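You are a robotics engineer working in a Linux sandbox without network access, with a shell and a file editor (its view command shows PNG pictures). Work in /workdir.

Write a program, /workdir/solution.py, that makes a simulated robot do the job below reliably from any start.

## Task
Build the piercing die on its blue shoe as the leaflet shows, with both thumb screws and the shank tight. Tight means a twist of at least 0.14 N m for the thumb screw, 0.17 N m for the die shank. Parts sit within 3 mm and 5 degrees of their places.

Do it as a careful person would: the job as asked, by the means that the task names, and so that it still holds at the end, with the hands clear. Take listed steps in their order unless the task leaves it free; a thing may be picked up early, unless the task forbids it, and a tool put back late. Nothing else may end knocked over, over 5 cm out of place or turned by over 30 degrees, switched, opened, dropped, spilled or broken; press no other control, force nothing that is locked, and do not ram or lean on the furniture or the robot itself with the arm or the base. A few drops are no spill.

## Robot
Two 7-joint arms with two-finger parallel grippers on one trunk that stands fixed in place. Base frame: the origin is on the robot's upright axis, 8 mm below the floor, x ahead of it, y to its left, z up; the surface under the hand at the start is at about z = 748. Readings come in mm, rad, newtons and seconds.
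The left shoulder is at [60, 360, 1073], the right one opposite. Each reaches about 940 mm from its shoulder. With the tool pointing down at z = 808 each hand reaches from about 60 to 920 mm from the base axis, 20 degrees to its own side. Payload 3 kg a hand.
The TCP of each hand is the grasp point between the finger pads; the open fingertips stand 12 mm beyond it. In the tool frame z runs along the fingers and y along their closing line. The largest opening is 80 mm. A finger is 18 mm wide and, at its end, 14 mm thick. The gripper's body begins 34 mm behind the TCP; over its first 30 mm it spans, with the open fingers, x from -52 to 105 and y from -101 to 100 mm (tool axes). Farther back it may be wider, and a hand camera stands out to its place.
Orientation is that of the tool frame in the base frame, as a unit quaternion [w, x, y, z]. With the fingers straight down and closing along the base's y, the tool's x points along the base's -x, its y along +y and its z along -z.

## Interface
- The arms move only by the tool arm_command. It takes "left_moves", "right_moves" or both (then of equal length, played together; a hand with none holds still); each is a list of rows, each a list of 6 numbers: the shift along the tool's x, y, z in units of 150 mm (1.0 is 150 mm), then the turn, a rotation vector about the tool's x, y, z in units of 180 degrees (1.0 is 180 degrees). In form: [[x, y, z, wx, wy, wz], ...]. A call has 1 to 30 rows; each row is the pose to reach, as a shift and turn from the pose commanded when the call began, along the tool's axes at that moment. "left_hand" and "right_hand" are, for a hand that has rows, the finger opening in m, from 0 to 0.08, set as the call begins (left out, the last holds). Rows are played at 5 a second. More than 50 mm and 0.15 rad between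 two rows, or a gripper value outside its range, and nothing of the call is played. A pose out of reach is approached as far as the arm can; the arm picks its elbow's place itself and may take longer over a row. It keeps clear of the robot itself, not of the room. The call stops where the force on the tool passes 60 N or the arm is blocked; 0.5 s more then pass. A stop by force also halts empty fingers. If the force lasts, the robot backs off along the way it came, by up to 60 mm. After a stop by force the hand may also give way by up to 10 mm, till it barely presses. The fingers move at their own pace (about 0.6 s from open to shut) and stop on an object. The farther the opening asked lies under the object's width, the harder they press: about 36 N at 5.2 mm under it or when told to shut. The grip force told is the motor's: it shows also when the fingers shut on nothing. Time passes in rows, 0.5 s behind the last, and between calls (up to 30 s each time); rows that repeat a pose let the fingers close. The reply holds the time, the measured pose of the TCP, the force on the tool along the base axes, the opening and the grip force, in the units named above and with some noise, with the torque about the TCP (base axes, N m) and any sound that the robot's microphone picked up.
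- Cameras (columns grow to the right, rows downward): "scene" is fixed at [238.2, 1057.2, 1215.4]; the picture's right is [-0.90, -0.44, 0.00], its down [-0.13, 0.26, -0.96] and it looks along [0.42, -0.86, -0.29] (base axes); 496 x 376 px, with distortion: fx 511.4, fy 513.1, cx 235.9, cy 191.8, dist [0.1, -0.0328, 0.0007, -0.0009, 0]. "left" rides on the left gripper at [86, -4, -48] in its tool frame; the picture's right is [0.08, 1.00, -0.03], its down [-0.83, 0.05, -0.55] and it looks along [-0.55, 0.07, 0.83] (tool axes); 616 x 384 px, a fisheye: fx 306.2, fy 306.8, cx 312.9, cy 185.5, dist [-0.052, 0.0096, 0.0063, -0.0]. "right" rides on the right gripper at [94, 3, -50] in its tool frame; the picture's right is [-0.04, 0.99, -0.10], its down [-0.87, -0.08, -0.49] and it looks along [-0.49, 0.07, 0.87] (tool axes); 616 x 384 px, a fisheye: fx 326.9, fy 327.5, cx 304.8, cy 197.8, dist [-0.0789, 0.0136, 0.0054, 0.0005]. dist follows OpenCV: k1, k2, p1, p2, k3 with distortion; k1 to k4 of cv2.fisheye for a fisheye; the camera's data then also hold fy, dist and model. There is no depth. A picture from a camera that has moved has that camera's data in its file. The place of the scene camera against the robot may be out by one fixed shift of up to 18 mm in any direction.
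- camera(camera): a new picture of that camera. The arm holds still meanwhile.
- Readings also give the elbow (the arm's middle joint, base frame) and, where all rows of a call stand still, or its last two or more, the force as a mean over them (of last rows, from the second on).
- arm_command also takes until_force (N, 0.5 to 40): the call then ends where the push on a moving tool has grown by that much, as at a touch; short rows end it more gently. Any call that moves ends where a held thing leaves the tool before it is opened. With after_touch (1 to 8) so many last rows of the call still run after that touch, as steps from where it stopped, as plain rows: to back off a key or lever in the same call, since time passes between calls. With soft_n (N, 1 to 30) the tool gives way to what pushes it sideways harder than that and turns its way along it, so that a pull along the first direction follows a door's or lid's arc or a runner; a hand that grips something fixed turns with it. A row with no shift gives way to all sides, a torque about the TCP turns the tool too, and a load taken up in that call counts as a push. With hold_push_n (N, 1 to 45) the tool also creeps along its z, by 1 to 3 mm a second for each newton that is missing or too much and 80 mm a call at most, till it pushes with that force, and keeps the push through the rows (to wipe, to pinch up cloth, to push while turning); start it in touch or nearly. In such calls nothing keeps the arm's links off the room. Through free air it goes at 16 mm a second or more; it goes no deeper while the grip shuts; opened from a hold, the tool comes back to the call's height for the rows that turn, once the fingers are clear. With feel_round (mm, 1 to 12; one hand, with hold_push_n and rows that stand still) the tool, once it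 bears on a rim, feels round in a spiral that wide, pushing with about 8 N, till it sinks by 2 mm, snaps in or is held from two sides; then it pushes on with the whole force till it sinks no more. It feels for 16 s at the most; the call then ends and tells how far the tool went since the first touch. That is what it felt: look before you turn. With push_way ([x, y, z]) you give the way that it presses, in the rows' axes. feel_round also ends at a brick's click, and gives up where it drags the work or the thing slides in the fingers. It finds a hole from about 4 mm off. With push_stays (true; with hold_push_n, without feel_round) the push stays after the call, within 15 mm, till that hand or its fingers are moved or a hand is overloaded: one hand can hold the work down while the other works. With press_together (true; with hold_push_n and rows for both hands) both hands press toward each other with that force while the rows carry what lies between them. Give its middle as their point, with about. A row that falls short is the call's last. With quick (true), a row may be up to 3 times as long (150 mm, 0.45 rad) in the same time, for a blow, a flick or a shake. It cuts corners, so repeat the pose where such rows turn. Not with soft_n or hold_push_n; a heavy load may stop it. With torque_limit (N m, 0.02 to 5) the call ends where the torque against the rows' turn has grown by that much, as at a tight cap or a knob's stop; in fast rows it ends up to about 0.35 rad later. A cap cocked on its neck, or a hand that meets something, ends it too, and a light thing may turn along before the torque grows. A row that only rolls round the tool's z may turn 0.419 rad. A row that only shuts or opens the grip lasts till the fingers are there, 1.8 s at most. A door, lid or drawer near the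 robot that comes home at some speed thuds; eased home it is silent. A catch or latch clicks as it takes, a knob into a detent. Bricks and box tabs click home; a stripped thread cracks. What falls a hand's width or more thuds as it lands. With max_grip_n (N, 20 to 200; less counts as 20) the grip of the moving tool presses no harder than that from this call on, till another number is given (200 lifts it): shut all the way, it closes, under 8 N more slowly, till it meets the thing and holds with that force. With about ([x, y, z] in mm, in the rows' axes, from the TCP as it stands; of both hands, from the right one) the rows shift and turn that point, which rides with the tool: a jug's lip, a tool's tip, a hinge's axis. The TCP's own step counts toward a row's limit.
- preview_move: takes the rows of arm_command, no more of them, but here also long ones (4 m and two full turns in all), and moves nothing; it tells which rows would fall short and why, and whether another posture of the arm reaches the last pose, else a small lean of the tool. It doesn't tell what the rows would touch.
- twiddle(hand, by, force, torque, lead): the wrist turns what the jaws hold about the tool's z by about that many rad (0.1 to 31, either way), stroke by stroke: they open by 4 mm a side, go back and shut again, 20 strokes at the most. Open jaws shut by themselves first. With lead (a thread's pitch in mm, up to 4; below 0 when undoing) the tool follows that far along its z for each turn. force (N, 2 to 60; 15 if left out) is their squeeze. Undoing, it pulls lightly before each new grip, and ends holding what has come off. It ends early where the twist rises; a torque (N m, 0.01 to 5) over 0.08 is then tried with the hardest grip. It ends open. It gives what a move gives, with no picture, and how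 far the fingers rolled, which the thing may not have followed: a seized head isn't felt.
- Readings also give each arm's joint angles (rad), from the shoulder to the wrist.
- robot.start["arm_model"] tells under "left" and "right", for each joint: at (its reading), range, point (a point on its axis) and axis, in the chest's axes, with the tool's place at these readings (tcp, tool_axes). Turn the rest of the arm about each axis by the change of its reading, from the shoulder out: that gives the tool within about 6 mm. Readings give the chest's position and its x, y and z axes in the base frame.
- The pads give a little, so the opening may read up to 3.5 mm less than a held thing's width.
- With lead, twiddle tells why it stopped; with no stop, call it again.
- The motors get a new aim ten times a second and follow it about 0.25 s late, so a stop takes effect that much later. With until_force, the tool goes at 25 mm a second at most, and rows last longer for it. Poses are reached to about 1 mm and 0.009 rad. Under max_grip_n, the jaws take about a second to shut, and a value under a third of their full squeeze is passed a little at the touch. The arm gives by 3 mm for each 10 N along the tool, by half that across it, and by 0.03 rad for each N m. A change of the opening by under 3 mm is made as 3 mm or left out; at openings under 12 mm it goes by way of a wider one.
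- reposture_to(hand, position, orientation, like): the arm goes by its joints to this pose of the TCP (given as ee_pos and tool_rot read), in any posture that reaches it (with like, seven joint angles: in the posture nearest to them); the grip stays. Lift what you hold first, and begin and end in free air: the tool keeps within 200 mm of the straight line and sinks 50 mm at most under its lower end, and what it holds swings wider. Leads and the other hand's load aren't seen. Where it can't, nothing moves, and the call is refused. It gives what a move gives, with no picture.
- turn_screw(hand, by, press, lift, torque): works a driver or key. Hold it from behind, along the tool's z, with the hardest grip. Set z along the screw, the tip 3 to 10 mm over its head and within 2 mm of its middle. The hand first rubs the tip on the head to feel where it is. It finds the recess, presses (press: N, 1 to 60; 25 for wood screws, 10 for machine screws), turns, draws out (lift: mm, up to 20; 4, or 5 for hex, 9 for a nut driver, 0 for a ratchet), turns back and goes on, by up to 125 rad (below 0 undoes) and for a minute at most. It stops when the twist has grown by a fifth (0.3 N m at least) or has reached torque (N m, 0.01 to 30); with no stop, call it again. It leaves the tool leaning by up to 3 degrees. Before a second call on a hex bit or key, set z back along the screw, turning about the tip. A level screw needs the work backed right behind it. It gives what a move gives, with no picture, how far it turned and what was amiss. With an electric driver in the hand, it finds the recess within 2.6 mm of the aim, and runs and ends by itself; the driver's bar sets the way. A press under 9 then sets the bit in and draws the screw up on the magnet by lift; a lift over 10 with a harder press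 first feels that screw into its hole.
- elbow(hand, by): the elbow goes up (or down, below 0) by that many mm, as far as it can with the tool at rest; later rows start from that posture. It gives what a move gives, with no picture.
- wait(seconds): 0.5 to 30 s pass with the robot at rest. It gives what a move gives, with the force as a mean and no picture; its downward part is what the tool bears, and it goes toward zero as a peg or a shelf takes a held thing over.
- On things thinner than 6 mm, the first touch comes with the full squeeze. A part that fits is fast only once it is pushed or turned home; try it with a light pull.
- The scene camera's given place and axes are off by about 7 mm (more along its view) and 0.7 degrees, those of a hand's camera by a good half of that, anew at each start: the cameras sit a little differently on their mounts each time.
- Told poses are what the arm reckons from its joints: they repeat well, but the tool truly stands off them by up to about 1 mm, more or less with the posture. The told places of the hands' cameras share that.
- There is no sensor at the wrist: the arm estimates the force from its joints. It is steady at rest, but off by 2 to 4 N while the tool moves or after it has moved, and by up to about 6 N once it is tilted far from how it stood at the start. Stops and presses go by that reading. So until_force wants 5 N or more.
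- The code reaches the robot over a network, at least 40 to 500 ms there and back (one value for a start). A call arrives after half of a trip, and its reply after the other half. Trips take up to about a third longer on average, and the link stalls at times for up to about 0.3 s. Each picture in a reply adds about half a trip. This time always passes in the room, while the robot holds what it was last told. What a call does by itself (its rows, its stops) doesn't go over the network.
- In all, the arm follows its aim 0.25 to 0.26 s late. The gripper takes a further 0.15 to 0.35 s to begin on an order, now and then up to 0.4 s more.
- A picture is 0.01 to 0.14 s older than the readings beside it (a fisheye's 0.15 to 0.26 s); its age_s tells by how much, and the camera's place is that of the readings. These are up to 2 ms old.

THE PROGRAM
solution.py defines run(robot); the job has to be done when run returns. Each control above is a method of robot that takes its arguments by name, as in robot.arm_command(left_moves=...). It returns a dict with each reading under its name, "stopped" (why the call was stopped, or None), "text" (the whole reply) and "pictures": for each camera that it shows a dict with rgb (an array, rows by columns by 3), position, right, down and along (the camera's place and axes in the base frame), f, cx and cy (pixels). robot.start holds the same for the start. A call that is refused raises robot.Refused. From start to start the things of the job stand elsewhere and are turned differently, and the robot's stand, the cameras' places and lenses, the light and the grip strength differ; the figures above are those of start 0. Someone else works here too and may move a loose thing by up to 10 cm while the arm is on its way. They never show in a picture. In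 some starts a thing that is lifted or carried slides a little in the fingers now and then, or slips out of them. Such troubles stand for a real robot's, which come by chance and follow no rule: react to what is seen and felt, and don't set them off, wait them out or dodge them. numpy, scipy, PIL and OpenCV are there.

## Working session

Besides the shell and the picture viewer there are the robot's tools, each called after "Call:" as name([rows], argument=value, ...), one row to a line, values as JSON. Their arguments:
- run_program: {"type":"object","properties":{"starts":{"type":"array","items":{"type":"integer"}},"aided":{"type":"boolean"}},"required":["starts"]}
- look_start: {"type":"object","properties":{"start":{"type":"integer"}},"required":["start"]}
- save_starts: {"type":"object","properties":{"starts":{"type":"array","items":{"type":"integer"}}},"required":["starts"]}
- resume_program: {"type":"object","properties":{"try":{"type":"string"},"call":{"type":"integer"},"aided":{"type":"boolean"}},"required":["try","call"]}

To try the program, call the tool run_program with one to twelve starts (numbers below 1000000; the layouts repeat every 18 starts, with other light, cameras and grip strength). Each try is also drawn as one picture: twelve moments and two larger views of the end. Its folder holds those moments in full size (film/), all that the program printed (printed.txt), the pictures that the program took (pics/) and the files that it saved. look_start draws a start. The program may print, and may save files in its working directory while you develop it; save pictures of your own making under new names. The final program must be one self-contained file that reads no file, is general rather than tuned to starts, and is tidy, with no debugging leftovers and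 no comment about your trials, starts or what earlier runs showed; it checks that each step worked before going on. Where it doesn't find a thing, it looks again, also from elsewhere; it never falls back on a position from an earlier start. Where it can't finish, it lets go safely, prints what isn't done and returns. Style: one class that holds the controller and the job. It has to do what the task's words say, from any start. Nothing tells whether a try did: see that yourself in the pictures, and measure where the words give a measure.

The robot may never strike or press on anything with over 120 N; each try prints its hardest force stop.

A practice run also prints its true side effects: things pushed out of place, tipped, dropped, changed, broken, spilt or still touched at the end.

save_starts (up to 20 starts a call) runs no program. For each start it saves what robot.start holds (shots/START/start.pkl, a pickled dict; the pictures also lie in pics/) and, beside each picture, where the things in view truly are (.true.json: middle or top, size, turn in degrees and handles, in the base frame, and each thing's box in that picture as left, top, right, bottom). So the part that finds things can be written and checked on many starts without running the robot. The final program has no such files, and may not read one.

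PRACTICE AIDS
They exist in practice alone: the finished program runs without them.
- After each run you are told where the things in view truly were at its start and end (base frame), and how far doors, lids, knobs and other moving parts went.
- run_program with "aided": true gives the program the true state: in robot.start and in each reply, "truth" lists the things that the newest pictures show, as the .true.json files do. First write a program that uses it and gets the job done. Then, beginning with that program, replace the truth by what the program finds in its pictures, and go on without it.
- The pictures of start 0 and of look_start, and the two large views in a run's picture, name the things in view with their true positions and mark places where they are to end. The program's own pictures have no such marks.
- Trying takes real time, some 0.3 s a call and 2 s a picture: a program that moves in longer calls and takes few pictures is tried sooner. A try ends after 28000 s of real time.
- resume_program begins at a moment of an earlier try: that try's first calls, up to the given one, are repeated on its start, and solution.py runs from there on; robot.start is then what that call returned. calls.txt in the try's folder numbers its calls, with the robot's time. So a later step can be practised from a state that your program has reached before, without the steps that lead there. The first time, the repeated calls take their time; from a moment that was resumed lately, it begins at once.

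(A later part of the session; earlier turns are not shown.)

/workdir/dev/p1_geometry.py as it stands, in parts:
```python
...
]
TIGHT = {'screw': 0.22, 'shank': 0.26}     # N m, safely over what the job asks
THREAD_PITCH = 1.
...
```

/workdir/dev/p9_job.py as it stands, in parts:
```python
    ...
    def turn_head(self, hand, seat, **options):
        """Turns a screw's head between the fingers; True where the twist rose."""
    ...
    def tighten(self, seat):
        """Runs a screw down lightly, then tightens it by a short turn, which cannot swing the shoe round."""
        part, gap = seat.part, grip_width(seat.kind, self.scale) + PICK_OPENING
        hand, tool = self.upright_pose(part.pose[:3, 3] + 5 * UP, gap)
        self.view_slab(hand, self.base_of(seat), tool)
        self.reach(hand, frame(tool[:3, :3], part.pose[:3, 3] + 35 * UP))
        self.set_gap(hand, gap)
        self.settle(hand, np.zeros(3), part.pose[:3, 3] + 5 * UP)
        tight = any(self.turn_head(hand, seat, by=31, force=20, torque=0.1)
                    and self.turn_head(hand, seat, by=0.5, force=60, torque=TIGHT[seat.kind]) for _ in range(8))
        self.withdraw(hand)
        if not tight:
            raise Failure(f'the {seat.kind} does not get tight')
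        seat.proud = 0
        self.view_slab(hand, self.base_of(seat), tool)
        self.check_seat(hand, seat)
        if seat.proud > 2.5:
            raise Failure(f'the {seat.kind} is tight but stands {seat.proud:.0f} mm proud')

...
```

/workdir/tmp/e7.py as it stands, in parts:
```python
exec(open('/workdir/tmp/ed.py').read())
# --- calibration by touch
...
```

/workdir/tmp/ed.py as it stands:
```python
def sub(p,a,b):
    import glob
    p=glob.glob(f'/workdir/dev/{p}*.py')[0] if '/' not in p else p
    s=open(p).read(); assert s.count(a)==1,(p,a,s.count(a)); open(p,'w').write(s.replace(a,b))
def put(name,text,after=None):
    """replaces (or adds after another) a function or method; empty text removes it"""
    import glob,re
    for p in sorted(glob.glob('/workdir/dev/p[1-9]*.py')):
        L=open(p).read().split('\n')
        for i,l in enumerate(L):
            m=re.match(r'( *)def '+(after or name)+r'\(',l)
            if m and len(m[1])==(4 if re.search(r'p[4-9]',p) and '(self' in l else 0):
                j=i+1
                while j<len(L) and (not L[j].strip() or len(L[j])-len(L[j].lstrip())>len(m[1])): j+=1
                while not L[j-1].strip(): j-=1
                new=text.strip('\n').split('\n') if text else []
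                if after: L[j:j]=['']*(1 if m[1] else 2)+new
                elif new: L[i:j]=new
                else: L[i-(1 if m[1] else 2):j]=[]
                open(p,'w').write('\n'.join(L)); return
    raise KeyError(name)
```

```bash
cd /workdir; cat dev/p5*.py dev/p6*.py dev/p7*.py
```

```text
    # ------------------------------------------------------------------------ looking

    def free_part(self, view, height=None, without=()):
        """The mask of a view less what the hand holds and what stands higher than height."""
        mask = view.free.copy()
        part = self.held[view.hand]
        if part is not None and not any(part is other for other in without):
            for solid in solids(part.kind, self.scale):
                blank_out(mask, project(view, placed(view.tool @ part.grip, solid)), 8)
        for x, y, yaw, half_x, half_y, rounding, top in self.obstacles(without) if height else ():
            if top > height + 2 and half_x < LEAFLET_HALF_WIDTH:
                ring = (rim(half_x, half_y, 30)[:, None] + circle(rounding, 8)).reshape(-1, 3)
                corners = np.vstack([placed(frame(spin(yaw), (x, y, z)), ring) for z in (height, top)])
                ahead = unit(corners - view.camera[:3, 3]) @ view.camera[:3, 2] > 0.3
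                if ahead.any():
                    blank_out(mask, project(view, corners[ahead]), 2)
        return mask

    def viewpoint(self, hand, points, heights=(125, 160, 200), unlike=(), like=None, beside=None, room=14):
        """A pose from which the hand's camera sees points well, and otherwise than the views unlike."""
        view = self.latest[hand]
        mount = np.linalg.inv(view.tool) @ view.camera
        blind = free_of_hand(view, self.gap(hand))
        sample_view = Record(**{**vars(view), 'free': blind})
        free = cv2.erode(self.free_part(sample_view), np.ones((15, 15)), borderValue=0)
        middle = points.mean(0)
        offsets = np.vstack([circle(r, n, z) for r, n in ((0, 1), (45, 6), (90, 10), (140, 12), (210, 12))
                             for z in heights])
        like = self.aim[hand] if like is None else like
        rots = np.array([attitude(yaw, lean) for lean in np.radians([-30, -15, 0, 15])
                         for yaw in heading(-like[:3, 0]) + np.radians(np.arange(0, 360, 20))])
        tools = frame(rots[:, None], middle + offsets - (rots @ mount[:3, 3])[:, None]).reshape(-1, 4, 4)
        tools = tools[np.isfinite(self.strain(hand, tools))]
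        cameras = tools @ mount
        rays = (points - cameras[:, None, :3, 3]) @ cameras[:, :3, :3]
        hidden = 1 - sample(free, to_pixels(view, rays)).mean(1)
        sight, bearing = cameras[:, :3, 3] - middle, unit(rays.mean(1))
        costs = (0.5 * self.strain(hand, tools) + 8 * hidden + norm(sight) / 150 + 3 * (1 - unit(sight)[:, 2])
                 + 0.5 * (1 - bearing[:, 2]) + 0.5 * norm(tools[:, :3, 2] - like[:3, 2])
                 + (0.15 if unlike else 0.5) * np.abs(self.twist(hand, tools) - self.twist(hand, like)))
        if unlike:
            costs -= 1.5 * np.min([0.7 * norm(tools[:, :3, 0] - old.tool[:3, 0])
                                   + norm(tools[:, :3, 2] - old.tool[:3, 2])
                                   + norm(unit(sight) - unit(old.camera[:3, 3] - middle))
                                   + norm(bearing - unit(placed(np.linalg.inv(old.camera), middle)))
                                   for old in unlike], axis=0)
        if beside is not None:
            costs += 4 * np.maximum(0.65 - norm(unit(sight) - unit(beside.camera[:3, 3] - middle)), 0)
        obstacles = self.obstacles()
        body = np.vstack([hand_points(self.gap(hand)), self.load_points(hand)])

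        def surcharge(i):
            if (self.clearance(hand, tools[i], body, obstacles) < room
                    or placed(tools[i], body)[:, 2].min() < self.safe_height()):
                return np.inf
            lines = points[:, None] + (cameras[i, :3, 3] - points)[:, None] * np.linspace(0.08, 0.8, 16)[:, None]
            blocked = (plan_distance(lines, obstacles) < 1) & (lines[..., 2, None] < obstacles[:, 6])
            return 2 * blocked.any((1, 2)).mean()

        best, _ = self.cheapest(costs, surcharge)
        if best is None:
            raise Failure(f'the {hand} camera cannot be brought over {middle.round()}')
        return tools[best]

    def look(self, hand, points, **wishes):
        for _ in range(3):
            if self.travel(hand, self.viewpoint(hand, points, **wishes)):
                break
        return self.picture(hand)

    # ------------------------------------------------------------------------ survey

    def overview(self, aside=0.):
        """Eight pictures of the bench from high above."""
        views = []
        for hand in HANDS:
            self.set_gap(hand, 80)
            for x, y in ((560, 390), (670, 370), (670, 80), (560, 100)):
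                place = (x, (y + aside) * SIDE[hand], self.level + 280)
                self.travel(hand, frame(attitude(0, -0.1), place))
                views.append(self.picture(hand))
        return views

    def find_fixtures(self, views, levels):
        """Finds the bench, the leaflet, the shoe and the block, trying some levels of the bench."""
        def search(plan, kind, half_turn):
            yaws = np.radians(np.arange(-half_turn, half_turn, 3) - 90)
            return (matches(plan, stencil(kind, 0, self.scale), yaws, 1) or [(0, 0, 0, 0)])[0]

        plans = [plan_view(views, *WORK_AREA, level, 2.5) for level in levels]
        plan = max(plans, key=lambda plan: search(plan, 'shoe', 90)[0])
        self.level = plan.grid[0, 0, 2]
        green = cv2.morphologyEx(np.uint8(plan.layer('bench', (0,)) > 0.7), cv2.MORPH_OPEN, np.ones((7, 7)))
        patches = cv2.connectedComponents(green)[1]
        largest = np.bincount(patches.ravel(), green.ravel()).argmax()
        self.bench = cv2.convexHull(np.float32(plan.grid[patches == largest][:, :2]))[:, 0]
        for thing, half_turn in ((self.leaflet, 45), (self.shoe, 90), (self.block, 180)):
            score, x, y, yaw = search(plan, thing.kind, half_turn)
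            self.note('fixture', thing.kind, score, x, y, np.degrees(yaw).round(), self.level)
            if not score:
                raise Failure(f'the {thing.kind} is not found')
            thing.pose = frame(spin(yaw), (x, y, self.level))
            if thing is not self.leaflet:
                thing.pose = resting_pose(thing.kind, 0, self.scale, x, y, self.level, yaw)

    def inland(self, points):
        """How far points lie inside the edge of the bench."""
        inward = unit(np.roll(self.bench, -1, 0) - self.bench)[:, ::-1] * (-1, 1)
        return (points[..., :2] @ inward.T - np.sum(self.bench * inward, 1)).min(-1)

    def best_views(self, views, pose, count=3):
        def merit(view):
            ray = view.camera[:3, 3] - pose[:3, 3]
            free = sample(view.free, project(view, pose[:3, 3] + circle(25, 8))[None]).mean()
            return free ** 2 * ray[2] / norm(ray) ** 2

        return sorted(views, key=merit)[-count:]

    def fit_resting(self, views, kind, pose, floor=0., windows=(4, 2, 1), rise=0.7, masks=None):
        return fit(views, masks or [view.free for view in views], kind, pose, self.scale, frame(pos=pose[:3, 3]),
                   (3, 3, rise, 0, 0, 0.06, 0), windows, floor)

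    def find_rack_parts(self, views):
        """The posts, dowels and punches in the block; the punches are the darker pins."""
        def pose_in(slot, kind):
            return self.block.pose @ frame(pos=np.r_[slot, SHAPES[kind].length - SLOT_DEPTH] * self.scale)

        def brightness(slot):
            pose = pose_in(slot, 'punch')
            points = placed(pose, np.vstack([circle(3, 6, z) for z in (-1, -4, -10)]))
            return np.mean([sample(view.colours['light'], project(view, points)[None])
                            for view in self.best_views(views, pose, 2)])

        self.block.pose = self.fit_resting(self.best_views(views, self.block.pose), 'block', self.block.pose).pose
        pins = sorted(PIN_SLOTS, key=brightness)
        self.note('pins', np.array([brightness(slot) for slot in pins]))
        for kind, slots in (('post', POST_SLOTS), ('punch', pins[:2]), ('dowel', pins[2:])):
            for part, slot in zip(self.loose_parts(kind), slots):
                part.pose, part.floor = pose_in(slot, kind), self.block.pose[2, 3]
                part.slot = np.linalg.inv(self.block.pose) @ part.pose

    def loose_parts(self, *kinds):
        return [part for part in self.parts if part.seat is None and (not kinds or part.kind in kinds)]

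    def lost_parts(self):
        return [part for part in self.parts if part.pose is None]

    def candidates(self, views, plan, kind, count, ground):
        """Poses in which a part may rest on the free places of a plan, each with its merit."""
        floor, found = plan.grid[0, 0, 2], []
        allowed = self.inland(plan.grid) > 3
        for prism in self.obstacles():
            allowed &= prism[6] < floor + 2 or plan_distance(plan.grid, [prism])[..., 0] > 3
        for tilt in resting_tilts(kind):
            lying = tilt == np.pi / 2
            yaws = range(0, 180, 3) if not SHAPES[kind].round else range(0, 360, 6) if lying else [0]
            for score, x, y, yaw in matches(plan, stencil(kind, tilt, self.scale, ground), np.radians(yaws), count, allowed):
                poses = [resting_pose(kind, t, self.scale, x, y, floor, yaw) for t in {tilt, tipped_tilt(kind) if lying else tilt}]
                best = self.best_views(views, poses[0], 2)
                result = max((self.fit_resting(best, kind, pose) for pose in poses), key=lambda result: result.support)
                alone = max(surrounded(view, kind, result.pose, self.scale, ground) for view in best)
                shown = ramp(max(edges.share for edges in result.edges), 0.3, 0.7)
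                merit = score ** 0.3 * alone * shown * ramp(result.support, 0.25, 1) * (1 - tilt / 10)
                found.append(Record(merit=merit, kind=kind, pose=result.pose, floor=floor))
                self.note('cand', kind, round(tilt), score, result.support, x, y, alone, shown, merit)
        return found

    def find_parts(self, views, area, floor, parts, ground='bench', spare=1, sure=0.25):
        """Searches an area for those parts whose place is not known; gives the doubtful candidates."""
        def unexplained():
            return [Record(**{**vars(view), 'free': self.free_part(view, floor)}) for view in views]

        plan, doubtful = plan_view(unexplained(), *area, floor, 2. if area is WORK_AREA else 1.5), []
        for kinds in SEARCH_ORDER:
            missing = [part for part in parts if part.kind in kinds and part.pose is None]
            found = [candidate for kind in {part.kind for part in missing}
                     for candidate in self.candidates(unexplained(), plan, kind, len(missing) + spare, ground)]
            for candidate in sorted(found, key=lambda candidate: -candidate.merit):
                waiting = [part for part in missing if part.kind == candidate.kind and part.pose is None]
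                if candidate.merit < sure:
                    doubtful.append(candidate)
                elif waiting and self.is_vacant(candidate):
                    vars(waiting[0]).update(pose=candidate.pose, floor=floor, ground=ground, missed=False)
                    self.note('found', candidate.kind, candidate.merit, candidate.pose[:3, 3], candidate.pose[2, 2].round(1))
        return sorted(doubtful, key=lambda candidate: -candidate.merit)

    def is_vacant(self, candidate):
        middle = placed(candidate.pose, np.outer((0.2, 0.5), -UP) * SHAPES[candidate.kind].length)
        obstacles = self.obstacles()
        return plan_distance(middle, obstacles[obstacles[:, 6] > candidate.floor + 2]).min() > 3

    def nearer_hand(self, point):
        return min(HANDS, key=lambda hand: norm(self.shoulder[hand] - point))

    def search_at(self, point, heights):
        """Looks for the lost parts round a point: on the bench and on top of the slabs."""
        views = self.stereo(self.nearer_hand(point), circle(35, 8) + (*point[:2], self.level + 15), heights=heights)
        self.find_parts(views, around(point, 170), self.level, self.parts)
        for thing in self.things:
            is_slab = thing.kind in SHAPES and not SHAPES[thing.kind].round and thing.pose is not None
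            if is_slab and self.lost_parts() and norm(thing.pose[:2, 3] - point[:2]) < 200:
                area = around(thing.pose[:3, 3], norm(SHAPES[thing.kind].size) / 2 + 30)
                self.find_parts(views, area, thing.pose[2, 3], self.parts, SHAPES[thing.kind].colour)

    def search_slot(self, part):
        """Looks whether a part has stayed in the block."""
        hand = self.nearer_hand(self.block.pose[:3, 3])
        part.pose, part.floor = self.block.pose @ part.slot, self.block.pose[2, 3]
        with suppress(Failure):
            self.locate(hand, self.block)
        with suppress(Failure):
            self.inspect(hand, part)

    def hiding_places(self):
        """Points close behind the block and the shoe."""
        return [thing.pose[:3, 3] + reach * spin(yaw)[:, 0] for yaw in (0, 1, -1)
                for thing, reach in ((self.block, 135), (self.shoe, 100))]

    def notice_moves(self, view):
        """Marks the loose slabs in whose place a picture shows the bare bench."""
        for part in self.loose_parts():
            if part.pose is not None and not SHAPES[part.kind].round and part is not self.held[view.hand]:
                pixels = project(view, placed(part.pose, stencil(part.kind, 0, self.scale)[0][2]))[None]
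                part.missed |= (sample(view.free, pixels) * sample(view.colours['bench'], pixels)).mean() > 0.5

    def search_bench(self, views):
        """Finds the lost parts in pictures of the whole bench, with a close look where in doubt."""
        doubtful = self.find_parts(views, WORK_AREA, self.level, self.parts, spare=3, sure=0.33)
        visited = [np.zeros(3)]
        for candidate in doubtful:
            wanted = any(part.kind == candidate.kind for part in self.lost_parts()) and self.is_vacant(candidate)
            if wanted and len(visited) < 9 and norm(np.array(visited) - candidate.pose[:3, 3]).min() > 50:
                visited.append(candidate.pose[:3, 3])
                self.note('visit', candidate.kind, candidate.merit, visited[-1])
                self.search_at(visited[-1], (140, 170, 200))

    def likely_poses(self, slab, views):
        """Where pictures show a slab on the bench, near where it was and turned much the same."""
        plan = plan_view(views, *around(slab.pose[:3, 3], 230), self.level)
        yaws = heading(slab.pose[:3, 0]) + np.radians(np.arange(-44, 45, 2))
        return [resting_pose(slab.kind, 0, self.scale, x, y, self.level, yaw)
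                for _, x, y, yaw in matches(plan, stencil(slab.kind, 0, self.scale)[:2], yaws, 2)] + [slab.pose]

    def calibrate(self, hand):
        """Looks at the shoe from several sides to learn the camera's mount, the scale and the level."""
        views, sightings, guess = [], [], (self.shoe.pose, self.scale)
        points = SHAPES['shoe'].holes * (1.15, 1.15, 0)
        while len(views) < 10 and len(sightings) < 6:
            view = self.look(hand, placed(self.shoe.pose, points), heights=(170, 200, 235), unlike=views, room=25)
            views.append(view)
            result = max((fit([view], [view.free], 'shoe', pose, self.scale, pose, (8, 8, 0, 0.01, 0.01, 0.05, 0.05),
                              (9, 5, 3, 2, 1, 0.5)) for pose in self.likely_poses(self.shoe, [view])),
                         key=lambda result: result.support)
            self.note('sighting', result.support)
            if result.support > 0.7:
                sightings += result.edges
                self.correction[hand], self.shoe.pose, self.scale = adjust_camera(sightings, *guess)
                self.level = self.shoe.pose[2, 3] - SHAPES['shoe'].length * self.scale
        if len(sightings) < 4:
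            raise Failure('the shoe is not seen clearly')
        self.note('calibrated', hand, self.correction[hand][:3], np.degrees(self.correction[hand][3:]), self.shoe.pose[:3, 3], np.degrees(heading(self.shoe.pose[:3, 1])), self.scale, self.level)
        return sightings

    def feel_level(self, hand, sightings):
        """Touches the shoe, which tells its height better than pictures do, and calibrates to that."""
        _, tool, gap = self.touch_pose(self.shoe, [hand])
        self.reach(hand, shifted(tool, 12 * UP))
        self.set_gap(hand, gap)
        touched = self.lower(hand, 30)
        self.press(hand, 8, [self.aim[hand]] * 4)
        error = self.fingertip_height(self.tool(hand), gap) - self.shoe.pose[2, 3]
        self.withdraw(hand)
        self.note('felt level', hand, error, tool[:3, 2], self.level + error)
        if touched and abs(error) < 7:
            felt = shifted(self.shoe.pose, error * UP)
            self.correction[hand], self.shoe.pose, self.scale = adjust_camera(sightings, felt, self.scale, 0.05)
            self.level = self.shoe.pose[2, 3] - SHAPES['shoe'].length * self.scale
        self.note('calibrated', hand, self.correction[hand][:3], np.degrees(self.correction[hand][3:]), self.shoe.pose[:3, 3], self.scale, self.level, [round(t['foot_top_z'][0], 1) for t in self.robot.truth or [] if 'plate' in t['name']])

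    def survey(self):
        """Finds the fixtures, calibrates the cameras on the shoe and finds the parts."""
        def label_brightness(pose):
            points = placed(pose, LABEL * self.scale)
            return sum(sample(view.colours['light'], project(view, points)[None]).mean()
                       for view in self.best_views(views, pose))

        def review():
            for view in views:
                view.camera = calibrated(view, self.correction[view.hand])
            measured = self.shoe.pose
            self.find_fixtures(views, [self.level])
            self.shoe.pose = measured
            self.find_rack_parts(views)

        views = self.overview()
        self.find_fixtures(views, self.level + np.array([-12, -2, 8]))
        sightings = {hand: self.calibrate(hand) for hand in HANDS[::-1]}
        review()
        for hand in HANDS:
            with suppress(Failure):
                self.feel_level(hand, sightings.pop(hand))
        review()
        self.shoe.pose = max((self.shoe.pose @ turn for turn in symmetries('shoe')), key=label_brightness)
        self.search_bench(views)

    # ------------------------------------------------------------------------ choosing a grip

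    def fingertip_height(self, tools, gap):
        corners = lattice((-9, 9), (-gap / 2 - 14, gap / 2 + 14), (-7, FINGERTIP))
        return tools[..., 2, 3] + (tools[..., 2, :3] @ corners.T).min(-1)

    def is_handy(self, tools, gap, floor):
        """Whether the fingers close level, point down steeply enough and stay off a floor."""
        return ((np.abs(tools[..., 2, 1]) < 0.1) & (tools[..., 2, 2] < -0.58)
                & (self.fingertip_height(tools, gap) > floor + 1))

    def plan(self, part, start, goal, hands=HANDS, without=()):
        """The best hand and grip that serve both ends of a move; each end has a pose and a floor."""
        obstacles = self.obstacles([part, *without])
        plans = [self.plan_with(hand, family, (start, goal), symmetries(part.kind), obstacles)
                 for hand, family in product(hands, grips(part.kind, self.scale))]
        return min(filter(None, plans), key=lambda plan: plan.cost, default=None)

    def plan_with(self, hand, family, ends, turns, obstacles):
        bodies = hand_points(family.width + PICK_OPENING), hand_points(family.width + RELEASE_OPENING)
        tools = np.array([end.pose @ turns @ family.tools[:, None] for end in ends])
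        fits = np.array([self.is_handy(poses, family.width, end.floor) for end, poses in zip(ends, tools)])
        usable = np.flatnonzero(fits.any(2).all(0))
        usable = usable[np.argsort(family.costs[usable])]
        chosen = [i for slant in set(family.slants) for i in usable[family.slants[usable] == slant][:GRIPS_PER_SLANT]]
        strains = np.where(fits[:, chosen], self.strain(hand, tools[:, chosen]), np.inf)
        least = strains.min(2).sum(0)

        def with_room(end, i):
            poses = tools[end, chosen[i]]
            return self.cheapest(strains[end, i], lambda j: self.crowding(hand, poses[j], bodies[end], obstacles))

        i, cost = self.cheapest(family.costs[chosen] + least, lambda i: with_room(0, i)[1] + with_room(1, i)[1] - least[i])
        if i is None:
            return None
        pick, place = (tools[end, chosen[i], with_room(end, i)[0]] for end in (0, 1))
        return Record(hand=hand, width=family.width, pick=pick, place=place, cost=cost)

    # ------------------------------------------------------------------------ picking

    def landmarks(self, thing):
        """Points of a thing that a picture of it should show."""
        points = placed(thing.pose, np.vstack(solids(thing.kind, self.scale)))[::3]
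        return points[points[:, 2] > points[:, 2].max() - 30]

    def stereo(self, hand, points, like=None, heights=(100, 125, 155, 190)):
        first = self.look(hand, points, heights=heights, like=like)
        return [first, self.look(hand, points, heights=heights, like=like, beside=first)]

    def inspect(self, hand, part, like=None):
        """Measures a loose part from close by; it is taken for lost where it is not seen."""
        views = self.stereo(hand, self.landmarks(part), like)
        if not self.in_rack(part):
            part.last, part.pose = part.pose[:3, 3], None
            self.find_parts(views, around(part.last, 110), part.floor, [part], part.ground)
        if part.pose is None:
            raise Failure(f'the {part.kind} is no longer where it was')
        self.confirm(part, views, (3, 1.5, 0.7, 0.4))
        return views

    def in_rack(self, part):
        return part.pose[2, 2] > 0.9 and part.pose[2, 3] - SHAPES[part.kind].length * self.scale < part.floor - 8

    def confirm(self, part, views, windows):
        masks = [self.free_part(view, part.pose[2, 3], [part]) for view in views]
        result = self.fit_resting(views, part.kind, part.pose, part.floor - 1, windows, masks=masks)
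        self.note('confirm', part.kind, result.support, np.array(result.supports), result.pose[:3, 3], result.pose[:3, 3] - part.pose[:3, 3])
        part.pose = result.pose
        if result.support < 0.45 or result.supports[-1] < 0.35:
            part.last, part.pose = part.pose[:3, 3], None
            raise Failure(f'the {part.kind} is no longer where it was')

    def pick(self, part, goal, plan):
        """Takes a part with a grip that suits its goal and lifts it clear."""
        hand = plan.hand
        views = self.inspect(hand, part, plan.pick)
        plan = self.plan(part, part, goal, [hand])
        if plan is None:
            raise Failure(f'no grip serves the {part.kind} as it lies')
        width = part.width = plan.width
        part.grip = np.linalg.inv(plan.pick) @ part.pose
        self.note('plan', part.kind, hand, plan.cost, part.grip[:3, 3], plan.pick[:3, 2], plan.place[:3, 2])
        rise = self.landmarks(part)[:, 2].max() - self.fingertip_height(plan.pick, width)
        self.reach(hand, shifted(plan.pick, (rise + 25) * UP))
        self.confirm(part, views + [self.picture(hand)], (1.5, 0.7, 0.4))
        self.set_gap(hand, width + PICK_OPENING)
        for height, tolerance in ((rise + 3, 1), (0, 0.6)):
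            self.settle(hand, part.grip[:3, 3], part.pose[:3, 3] + height * UP, tolerance)
            if placed(self.tool(hand), part.grip[:3, 3])[2] > part.pose[2, 3] + height + 1.5:
                raise Failure(f'the fingers met something over the {part.kind}')
        part.grip[[0, 2], 3] = (np.linalg.inv(self.tool(hand)) @ part.pose)[[0, 2], 3]
        self.set_gap(hand, 0)
        self.note('grip', self.gap(hand), width, part.grip[:3, 3], self.force(hand))
        if not width - 4 < self.gap(hand) < width + 1:
            self.set_gap(hand, width + PICK_OPENING)
            raise Failure(f'the fingers did not get the {part.kind}')
        self.held[hand] = part
        self.shift(hand, 35 * UP, step=8)

    def release(self, hand):
        part, self.held[hand] = self.held[hand], None
        self.set_gap(hand, part.width + RELEASE_OPENING)
        self.withdraw(hand)

    def withdraw(self, hand):
        """Rises until there is room for the open hand; an empty hand then opens."""
        body, obstacles = np.vstack([hand_points(40), hand_points(80), self.load_points(hand)]), self.obstacles()
        rises = (rise for rise in range(40, 160, 10)
                 if self.clearance(hand, shifted(self.tool(hand), rise * UP), body, obstacles) > 14)
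        self.shift(hand, next(rises, 160) * UP, step=15)
        if self.held[hand] is None:
            self.set_gap(hand, 80)

    def place_pose(self, hand, goal):
        """The best pose of the tool that puts the held part at a goal."""
        part = self.held[hand]
        tools = goal.pose @ symmetries(part.kind) @ np.linalg.inv(part.grip)
        gap = part.width + RELEASE_OPENING
        return self.choose_pose([hand], tools, gap, np.where(self.is_handy(tools, gap, goal.floor - 1.5), 0, np.inf))[1]

    def carry_over(self, hand, goal, height):
        for _ in range(4):
            if self.travel(hand, shifted(self.place_pose(hand, goal), height * UP)):
                return
        raise Failure(f'the {hand} arm does not get the {self.held[hand].kind} to its place')

    def measure_grip(self, hand, view):
        """Corrects how the held part sits in the fingers where a picture shows that it has slid."""
        part = self.held[hand]

        def fitted(down, turn, freedom):
            pose = shifted(view.tool @ frame(rotation([0, turn, 0])) @ part.grip, -down * UP)
            spread = np.array([2 * freedom, 0.4, 2 * freedom, 0.003, 0.06 * freedom, 0.005, 0])
            return fit([view], [np.ones_like(view.free)], part.kind, pose, self.scale, view.tool, spread, (1.5, 0.7, 0.4))

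        expected = fitted(0, 0, 0.15)
        slid = max((fitted(down, turn, 1) for down, turn in product((0, 3, 6, -3), (0, 0.1, -0.1, 0.2, -0.2))),
                   key=lambda result: result.support)
        self.note('in hand', part.kind, expected.support, slid.support, (np.linalg.inv(view.tool) @ slid.pose)[:3, 3] - part.grip[:3, 3], np.degrees(rotvec(view.tool[:3, :3].T @ slid.pose[:3, :3] @ part.grip[:3, :3].T))[1])
        if slid.support > max(expected.support + 0.3, 0.6):
            part.grip = np.linalg.inv(view.tool) @ slid.pose
```

```bash
cd /workdir; cat dev/p8*.py; cat lgr
```

```text
    # ------------------------------------------------------------------------ making room

    def free_spots(self, part, keep_clear=(), tilts=None):
        """Places on the bench that have room for a part: the two handiest for each way it can rest."""
        shape, here, middle = SHAPES[part.kind], part.pose[:3, 3], self.shoe.pose[1, 3]
        grid = lattice(span(440, 830, 15), span(min(here[1], middle - 400), max(here[1], middle + 420), 15), [self.level])
        obstacles = np.array([*self.obstacles([part]), *keep_clear])
        to_tall = plan_distance(grid, obstacles[obstacles[:, 6] > self.level + 45]).min(1)
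        strains = {hand: np.minimum(self.strain(hand, frame(DOWN, grid)), 3) for hand in HANDS}
        handy = strains[self.nearer_hand(here)] + norm(grid - here) / 400 - ramp(to_tall, 40, 140)
        spots = []
        for tilt in tilts or steady_tilts(part.kind):
            for yaw in np.radians(range(0, 360, 45) if tilt else [0] if shape.round else range(0, 180, 45)):
                corners = placed(resting_pose(part.kind, tilt, self.scale, 0, 0, 0, yaw), np.vstack(solids(part.kind, self.scale)))
                room = np.min([np.minimum(plan_distance(grid + corner, obstacles).min(1), self.inland(grid + corner) - 15)
                               for corner in corners[::3]], 0)
                costs = np.where(room > 12, handy + 2 * (1 - ramp(room, 12, 50)), np.inf)
                for i in {costs.argmin(), (costs + sum(strains.values())).argmin()} if room.max() > 12 else ():
                    spots.append(Record(pose=resting_pose(part.kind, tilt, self.scale, *grid[i], yaw), floor=self.level))
        return spots

    def stopover(self, part, goal, keep_clear=()):
        """The best place to put a part down on its way to a goal, with the plan that takes it there."""
        best = None
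        for spot in self.free_spots(part, keep_clear):
            there = self.plan(part, part, spot)
            onward = there and self.plan(part, spot, goal or spot)
            if onward and (best is None or there.cost + onward.cost < best.cost):
                best = Record(spot=spot, plan=there, cost=there.cost + onward.cost, onward=onward.cost)
        return best

    def set_down(self, hand, spot):
        part = self.held[hand]
        self.carry_over(hand, spot, 25)
        if not self.lower(hand, 33):
            raise Failure(f'the {part.kind} does not come to rest on the bench')
        part.pose, part.floor, part.ground = spot.pose, spot.floor, 'bench'
        self.note('set down', part.kind, spot.pose[:3, 3], placed(self.tool(hand), part.grip[:3, 3]) - spot.pose[:3, 3])
        self.release(hand)

    def put_aside(self, hand):
        """Puts down what a hand holds, in any way that its grip allows."""
        part = self.held[hand]
        for spot in self.free_spots(part) + self.free_spots(part, tilts=[0]):
            with suppress(Failure):
                if self.held[hand] is not None:
                    self.set_down(hand, spot)
        if self.held[hand] is not None:
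            raise Failure(f'there is no place to put the {part.kind} down')

    def relay(self, part, stopover):
        self.pick(part, stopover.spot, stopover.plan)
        self.set_down(stopover.plan.hand, stopover.spot)

    def locate(self, hand, slab):
        """Finds a slab on the bench anew, near where it was."""
        for heights in ((150, 185, 220), (250, 290)):
            if self.recognise(slab, self.stereo(hand, self.landmarks(slab), heights=heights)):
                return
        raise Failure(f'the {slab.kind} is not found')

    def recognise(self, slab, views):
        old = slab.pose
        for pose in self.likely_poses(slab, views):
            self.carry_along(slab, pose)
            if self.measure_slab(slab, views, (7, 4, 2, 1, 0.5)):
                self.note('located', slab.kind, slab.pose[:3, 3] - old[:3, 3], np.degrees(wrap(heading(slab.pose[:3, 0]) - heading(old[:3, 0]))))
                return True
        return False

    def carry_along(self, slab, pose):
        """Gives a slab a new pose; what is joined to it moves with it."""
        die = [self.shoe, *(seat.part for seat in self.seats if seat.part)]
        rack = [self.block, *(part for part in self.loose_parts() if part.pose is not None and self.in_rack(part))]
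        motion = pose @ np.linalg.inv(slab.pose)
        for thing in next(group for group in (die, rack, [slab]) if any(slab is thing for thing in group)):
            thing.pose, thing.missed = motion @ thing.pose, False

    def touch_pose(self, slab, hands=HANDS):
        """The hand, pose and opening with which the fingertips stand just over a slab's top."""
        length, width = SHAPES[slab.kind].size[:2] * self.scale
        gap = max(width - 40, 0)
        options = lattice(np.linspace(-0.5, 0.5, 5) * (length - width), np.radians(np.arange(0, 360, 10)),
                          np.radians(np.arange(-50, 51, 5)))
        rots = np.array([attitude(yaw, lean) for _, yaw, lean in options])
        tips = np.c_[-9 * np.sign(rots[:, 2, 0].round(6)), np.zeros(len(rots)), np.full(len(rots), FINGERTIP)]
        tools = frame(rots, placed(slab.pose, options * (1, 0, 0) + 8 * UP) - np.einsum('nij,nj->ni', rots, tips))
        return *self.choose_pose(hands, tools, gap, np.abs(options) @ (0.012, 0, 1.5)), gap

    def rub(self, slab, way):
        """Draws a slab along way, in its own axes, with the fingertips pressed on its top."""
        step = slab.pose[:3, :3] @ unit(way) * min(norm(way) + 5, 90)
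        hand, tool, gap = self.touch_pose(slab)
        self.note('rub', hand, tool[:3, 3], tool[:3, 2], step)
        self.reach(hand, shifted(tool, 12 * UP))
        self.set_gap(hand, gap)
        self.lower(hand, 25)
        rows = [self.aim[hand]] * 5 + self.route(hand, [shifted(self.aim[hand], step)], 4)
        self.press(hand, 33 if slab is self.shoe else 24, rows)
        self.withdraw(hand)
        return hand, step

    def shove(self, slab, axis, way, turn):
        """Pushes a slab on one of its sides, about along way in its own axes, and turns it a little."""
        half = SHAPES[slab.kind].size[:2] * self.scale / 2
        normal = np.sign(way[axis]) * np.eye(3)[axis]
        askew = np.clip(way * (normal == 0) / abs(way[axis]), -SHOVE_SKEW, SHOVE_SKEW)
        ahead, step = (slab.pose[:3, :3] @ v for v in (normal, min(abs(way[axis]) + 2, 70) * (normal + askew)))
        fixtures = [row for thing in (self.block, self.leaflet) for row in prisms(thing.kind, thing.pose, self.scale)]
        if plan_distance(placed(slab.pose, rim(*half, 10)) + step, fixtures).min() < 6:
            raise Failure(f'the way of the {slab.kind} is barred')
        leans = np.radians(np.arange(-55, 46, 2.5))
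        edge = placed(slab.pose, -(half[axis] + 2) * normal)
        contacts = edge - 7 * UP + 7 * np.outer(np.tan(np.minimum(leans, 0)), ahead)
        tools = frame(np.array([attitude(heading(ahead), lean) for lean in leans]), contacts) @ frame(pos=(9, 0, -FINGERTIP))
        tools, gap = np.vstack([tools, tools @ frame(spin(np.pi))]), np.clip(2 * half[1 - axis] - 42, 0, 80)
        hand, tool = self.choose_pose(HANDS, tools, gap, np.tile(np.abs(leans), 2), step, [slab])
        self.note('shove', hand, axis, way, tool[:3, 3], tool[:3, 2], tool[:3, 0])
        self.reach(hand, shifted(tool, 35 * UP - 5 * ahead))
        self.set_gap(hand, gap)
        if not self.lower(hand, 35):
            end = frame(spin(np.clip(turn, -norm(step) / 400, norm(step) / 400)), edge + step) @ shifted(tool, -edge)
            self.move(hand, shifted(tool, 2 * ahead), shifted(end, 2 * ahead), step=4, until_force=40)
            self.note('shoved', self.force(hand))
            self.shift(hand, -10 * ahead)
        self.withdraw(hand)
        return hand, step

    def drag(self, slab, target, tolerance, rubbing):
        """Slides a slab to a target pose: by its top while that holds, else by pushing its sides."""
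        hand, expected = self.nearer_hand(slab.pose[:3, 3]), 0
        for _ in range(14):
            before = slab.pose[:3, 3]
            self.locate(hand, slab)
            rubbing = rubbing and norm(slab.pose[:3, 3] - before) >= 0.5 * expected
            left = np.linalg.inv(slab.pose) @ target
            way, turn = left[:3, 3] * (1, 1, 0), heading(left[:3, 0])
            needed = np.abs(way[:2]) > (8 + SHOVE_SKEW * abs(way[1]), 8)
            ways = [partial(self.shove, slab, axis, way, turn) for axis in np.flatnonzero(needed)]
            ways.insert(0 if rubbing else 2, partial(self.rub, slab, way))
            for push in ways if norm(way) > tolerance else ():
                with suppress(Failure):
                    hand, step = push()
                    expected = norm(step)
                    break
            else:
                break
        self.note('SLID', slab.kind, way, np.degrees(turn))
        if norm(way) > tolerance + 20:
            raise Failure(f'the {slab.kind} does not slide to its place')

    def remoteness(self, points):
        """For each hand, a cost of working at points; it grows with the lean that they call for."""
        distance = np.array([norm(points[..., :2] - self.shoulder[hand][:2]) for hand in HANDS])
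        return (np.maximum(distance - 755, 0) / 35) ** 2

    def slide(self, slab, shifts, costs, surcharge=lambda i: 0):
        """Slides a slab by the best one of some shifts, after clearing its way of loose parts."""
        outline = placed(slab.pose, rim(*SHAPES[slab.kind].size[:2] * self.scale / 2, 20))
        swept = (outline + np.linspace(0.1, 1, 10)[:, None, None, None] * shifts[:, None]).transpose(1, 0, 2, 3)

        def comes_near(thing, margin):
            rows = prisms(thing.kind, thing.pose, self.scale)[:4]
            return plan_distance(swept, rows).min((1, 2, 3)) < min(margin, plan_distance(outline, rows).min() - 3)

        costs = costs + norm(shifts) / 40 + 100 * (self.inland(swept).min((1, 2)) < min(30, self.inland(outline).min()))
        costs += 100 * sum(comes_near(thing, 35) for thing in (self.shoe, self.block, self.leaflet) if thing is not slab)
        crossed = [(part, comes_near(part, 18)) for part in self.loose_parts() if part is not slab]
        best, cost = self.cheapest(costs + 2.5 * sum(near for _, near in crossed), surcharge)
        if best is None:
            raise Failure(f'there is no way to slide the {slab.kind}')
        self.note('site', slab.kind, shifts[best], cost, slab.pose[:3, 3] + shifts[best])
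        lane = [row[:5] + (20, row[6]) for share in np.linspace(0, 1, 6)
                for row in prisms(slab.kind, shifted(slab.pose, share * shifts[best]), self.scale)]
        self.clear_away([part for part, near in crossed if near[best]], lane)
        if norm(shifts[best]) > 12:
            self.drag(slab, shifted(slab.pose, shifts[best]), 12, True)

    def clear_away(self, parts, area):
        for part in sorted(parts, key=lambda part: -part.pose[2, 3]):
            stopover = self.stopover(part, None, area)
            if stopover is None:
                self.free_up(part)
                raise Failure(f'the {part.kind} is still in the way')
            self.relay(part, stopover)

    def free_up(self, part):
        """Makes room for gripping a part: a slab is slid, and the neighbours of a round part are put aside."""
        if not SHAPES[part.kind].round:
            shifts = lattice(np.arange(-260, 61, 20), np.arange(-200, 201, 20))

            def grip_cost(i):
                spot = Record(pose=shifted(part.pose, shifts[i]), floor=self.level)
                plan = self.plan(part, spot, spot)
                return plan.cost - 1 if plan else np.inf

            remote = self.remoteness(part.pose[:3, 3] + shifts).min(0)
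            return self.slide(part, shifts, np.where(norm(shifts) > 25, remote, np.inf), grip_cost)
        others = [other for other in self.loose_parts() if other is not part]
        plan = self.plan(part, part, part, without=others)
        if plan is None:
            raise Failure(f'no hand gets at the {part.kind}')
        body = hand_points(plan.width + PICK_OPENING)
        self.clear_away([other for other in others if other.pose[2, 3] > part.pose[2, 3] and self.clearance(
            plan.hand, plan.pick, body, np.array(prisms(other.kind, other.pose, self.scale))) < 8],
                        [(*part.pose[:2, 3], 0, 0, 0, 170, self.level)])

    def bring_shoe_near(self):
        """Slides the shoe to where the hands get each part to its seat with the least ado."""
        shifts = lattice(np.arange(-240, 41, 10), np.arange(-200, 201, 10))
        sideways, forward, _ = np.abs(shifts @ self.shoe.pose[:3, :3]).T
        costs = 4 * ramp(sideways - SHOVE_SKEW * forward, 15, 45)
        for part in self.loose_parts():
            places = [(*seat.place, 0) for seat in self.seats if seat.kind == part.kind]
            seats = placed(self.shoe.pose, np.array(places) * self.scale) + shifts[:, None]
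            at_seats, at_part = self.remoteness(seats), self.remoteness(part.pose[:3, 3])
            at_part = np.where(at_part > 7, 100, at_part)[:, None] * (at_part > at_part.min())[:, None]
            direct = (at_seats.max(2) * (1 if SHAPES[part.kind].round else 3) + at_part).min(0)
            costs += np.minimum(direct, 15 if self.in_rack(part) else 4)
            costs += 100 * (at_seats.min(0).max(1) > 0.6) * (part.kind not in ('post', 'spring'))
            if part.kind == 'screw':
                for post in self.loose_parts('post'):
                    costs += 10 * (1 - ramp(norm((seats - post.pose[:3, 3])[..., :2]).min(1), 120, 140))
        self.slide(self.shoe, shifts, costs)
#!/bin/sh
# lgr run_start from to [exclude] : log lines between two call numbers
awk -v a=$2 -v b=$3 '{n=substr($1,2)+0; if(n>=a&&n<=b) print}' /workdir/runs/$1/log.txt | grep -v " cand \|stage\|UNREACH${4:+\\|$4}" | sed 's/ r[0-9]*\]/]/; s/  */ /g; s/np.float64//g; s/\([0-9]\.[0-9][0-9]\)[0-9]*/\1/g' | cut -c1-${W:-170}
```

```bash
cd /workdir; python - <<'E'
exec(open('/workdir/tmp/ed.py').read())
sub('p1',"TIGHT = {'screw': 0.22, 'shank': 0.26}     # N m, safely over what the job asks","TIGHT = {'screw': 0.14, 'shank': 0.17}     # N m")
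sub('p9','''        tight = any(self.turn_head(hand, seat, by=31, force=20, torque=0.1)
                    and self.turn_head(hand, seat, by=0.5, force=60, torque=TIGHT[seat.kind]) for _ in range(8))
''','''        torques = iter(TIGHT[seat.kind] * (1.05 + 0.6 ** np.arange(1, 11)))     # weak fingers slip at the higher ones
        tight = any(self.turn_head(hand, seat, by=31, force=20, torque=0.1)
                    and self.turn_head(hand, seat, by=0.5, force=60, torque=next(torques)) for _ in range(10))
''')
E
echo; ./lgr 021_start197 315 360; echo; ./lgr 021_start190 268 300; echo; ./lgr 021_start183 495 530; grep -a UNREACH runs/021*/log.txt | cut -c1-200; echo; ./lgr 021_start193 100 140
```

```text
[317 t678] SEATED die plate 1.00 0.03 0.21 [(0.1)]
[317 t678] CHECKPOINT button
[323 t688] slab die plate 0.98 [641.71 -79.26 782.86] [ 0.6 -0.02 -0.08] 10.45
[329 t698] FAILURE the button is no longer where it was
[337 t710] found button 0.58 [592.17 179.79 759.8 ] 1.00
[343 t721] slab die plate 0.99 [641.48 -79.11 783.15] [-0.23 0.15 0.29] 10.36
[349 t732] found button 0.44 [592.03 179.88 759.85] 1.00
[349 t732] confirm button 0.86 [0.9 0.79] [592. 179.91 759.94] [-0.03 0.02 0.08]
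[349 t732] plan button left 1.65 [ 0. -0. 4.5] [ 0. 0. -1.] [ 0. 0. -1.]
[352 t737] confirm button 0.86 [0.9 0.79 0.85] [591.96 179.91 759.98] [-0.04 0. 0.04]
[356 t745] grip 13.30 14.39 [ 0.18 -0. 4.32] [-0.4 0.9 1.7]
[360 t752] slab die plate 0.99 [641.49 -79.09 783.15] [0.01 0.02 0. ] 10.33
[360 t752] in hand button 0.83 0.83 [ 0.42 0.14 -0.19] -0.26

[270 t488] slab die plate 0.99 [679.96 -18.79 785.41] [-0.68 0.01 0.33] 38.34
[276 t496] found button 0.55 [ 536.17 -236.44 761.34] 1.00
[276 t496] confirm button 0.74 [0.87 0.59] [ 536.19 -236.38 761.35] [0.02 0.05 0.01]
[276 t496] plan button left 1.41 [ 0. -0. 4.5] [ 0. 0. -1.] [ 0. 0. -1.]
[279 t500] confirm button 0.48 [0.86 0.58 0.03] [ 536.2 -236.38 761.33] [ 0.01 0.01 -0.02]
[279 t500] FAILURE the button is no longer where it was
[288 t517] found button 0.68 [ 515.45 -286.39 761.23] 1.00
[294 t526] slab die plate 1.00 [680.18 -18.92 785.16] [ 0.22 -0.13 -0.25] 38.27
[300 t533] found button 0.77 [ 515.1 -286.01 760.51] 1.00
[300 t533] confirm button 0.86 [0.89 0.8 ] [ 515.12 -285.99 760.43] [ 0.02 0.01 -0.09]
[300 t533] plan button right 1.23 [-0. 0. 4.5] [ 0. 0. -1.] [ 0. 0. -1.]

[495 t808] touch stripper left 0.77 of 12.26 [-0.14 -0.07 0.77] [-1.3 0.8 -1.7]
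[499 t811] SEATED stripper 0.91 0.34 0.77 [(0.4)]
[499 t811] CHECKPOINT screw
[505 t819] slab stripper 0.91 [ 620.49 -104.89 797.83] [0.06 0.49 0.2 ] -7.11
[511 t827] found screw 0.60 [ 495.16 -527.87 760.29] 0.00
[511 t827] confirm screw 0.83 [0.82 0.81] [ 495.19 -527.8 760.36] [0.03 0.06 0.07]
[511 t827] plan screw right 2.15 [-6.36 -0. 2.12] [ 0.5 -0.5 -0.71] [ 0.59 0.38 -0.71]
[512 t827] FAILURE the right arm does not reach [ 497. -530. 811.]
[520 t839] slab stripper 0.92 [ 620.46 -104.96 797.89] [-0.03 -0.08 0.06] -7.17
[526 t848] found screw 0.59 [848.35 -30.09 760.44] 0.00
[526 t848] confirm screw 0.75 [0.7 0.78] [848.36 -30.06 760.67] [0.01 0.04 0.23]
[526 t848] plan screw right 2.42 [-8.49 0. 0. ] [ 0.7 -0.11 -0.71] [ 0.59 0.38 -0.71]
[529 t851] confirm screw 0.78 [0.79 0.74 0.79] [848.21 -30.05 760.94] [-0.15 0.01 0.27]
runs/021_start183/log.txt:[512 t827 r925] UNREACHED right [ 497.31 -529.92  810.59] [ 0.5  -0.5  -0.71] [ 0.5  -0.5   0.71] 312.653 1.347

[103 t221] set down stop pin [680. 56.32 783. ] [-0.07 0.27 0.08]
[112 t244] found screw 0.57 [583.73 -90.43 757.9 ] 0.00
[112 t244] confirm screw 0.77 [0.74 0.78] [583.69 -90.35 757.83] [-0.04 0.08 -0.08]
[112 t244] plan screw right 1.46 [ 0. 23.21 3. ] [-0. 0. -1.] [-0. 0. -1.]
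[115 t249] confirm screw 0.77 [0.74 0.77 0.78] [583.82 -90.35 757.64] [ 0.13 0.01 -0.18]
[119 t256] grip 0.00 46.42 [ 0.1 23.21 2.42] [ 0.6 -0.9 0. ]
[120 t258] FAILURE the fingers did not get the screw
[122 t261] site shoe [-170. 30. 0.] 13.29 [ 614.97 -139.86 770. ]
[128 t280] found screw 0.64 [ 650.64 -162.92 759.53] 0.20
[128 t280] confirm screw 0.86 [0.92 0.78] [ 650.67 -162.87 759.39] [ 0.02 0.05 -0.14]
[128 t280] plan screw right 2.14 [-5.3 0. 3.18] [ 0.35 -0.41 -0.84] [ 0.5 -0.5 -0.71]
[131 t285] confirm screw 0.81 [0.92 0.81 0.69] [ 650.74 -162.67 759.61] [0.07 0.21 0.22]
[135 t292] grip 19.10 20.42 [-5.51 0. 2.99] [ 1.9 -0.1 0.2]
[139 t301] set down screw [ 573.59 -329.81 757.93] [ 1.03 -0.23 -0.24]
```

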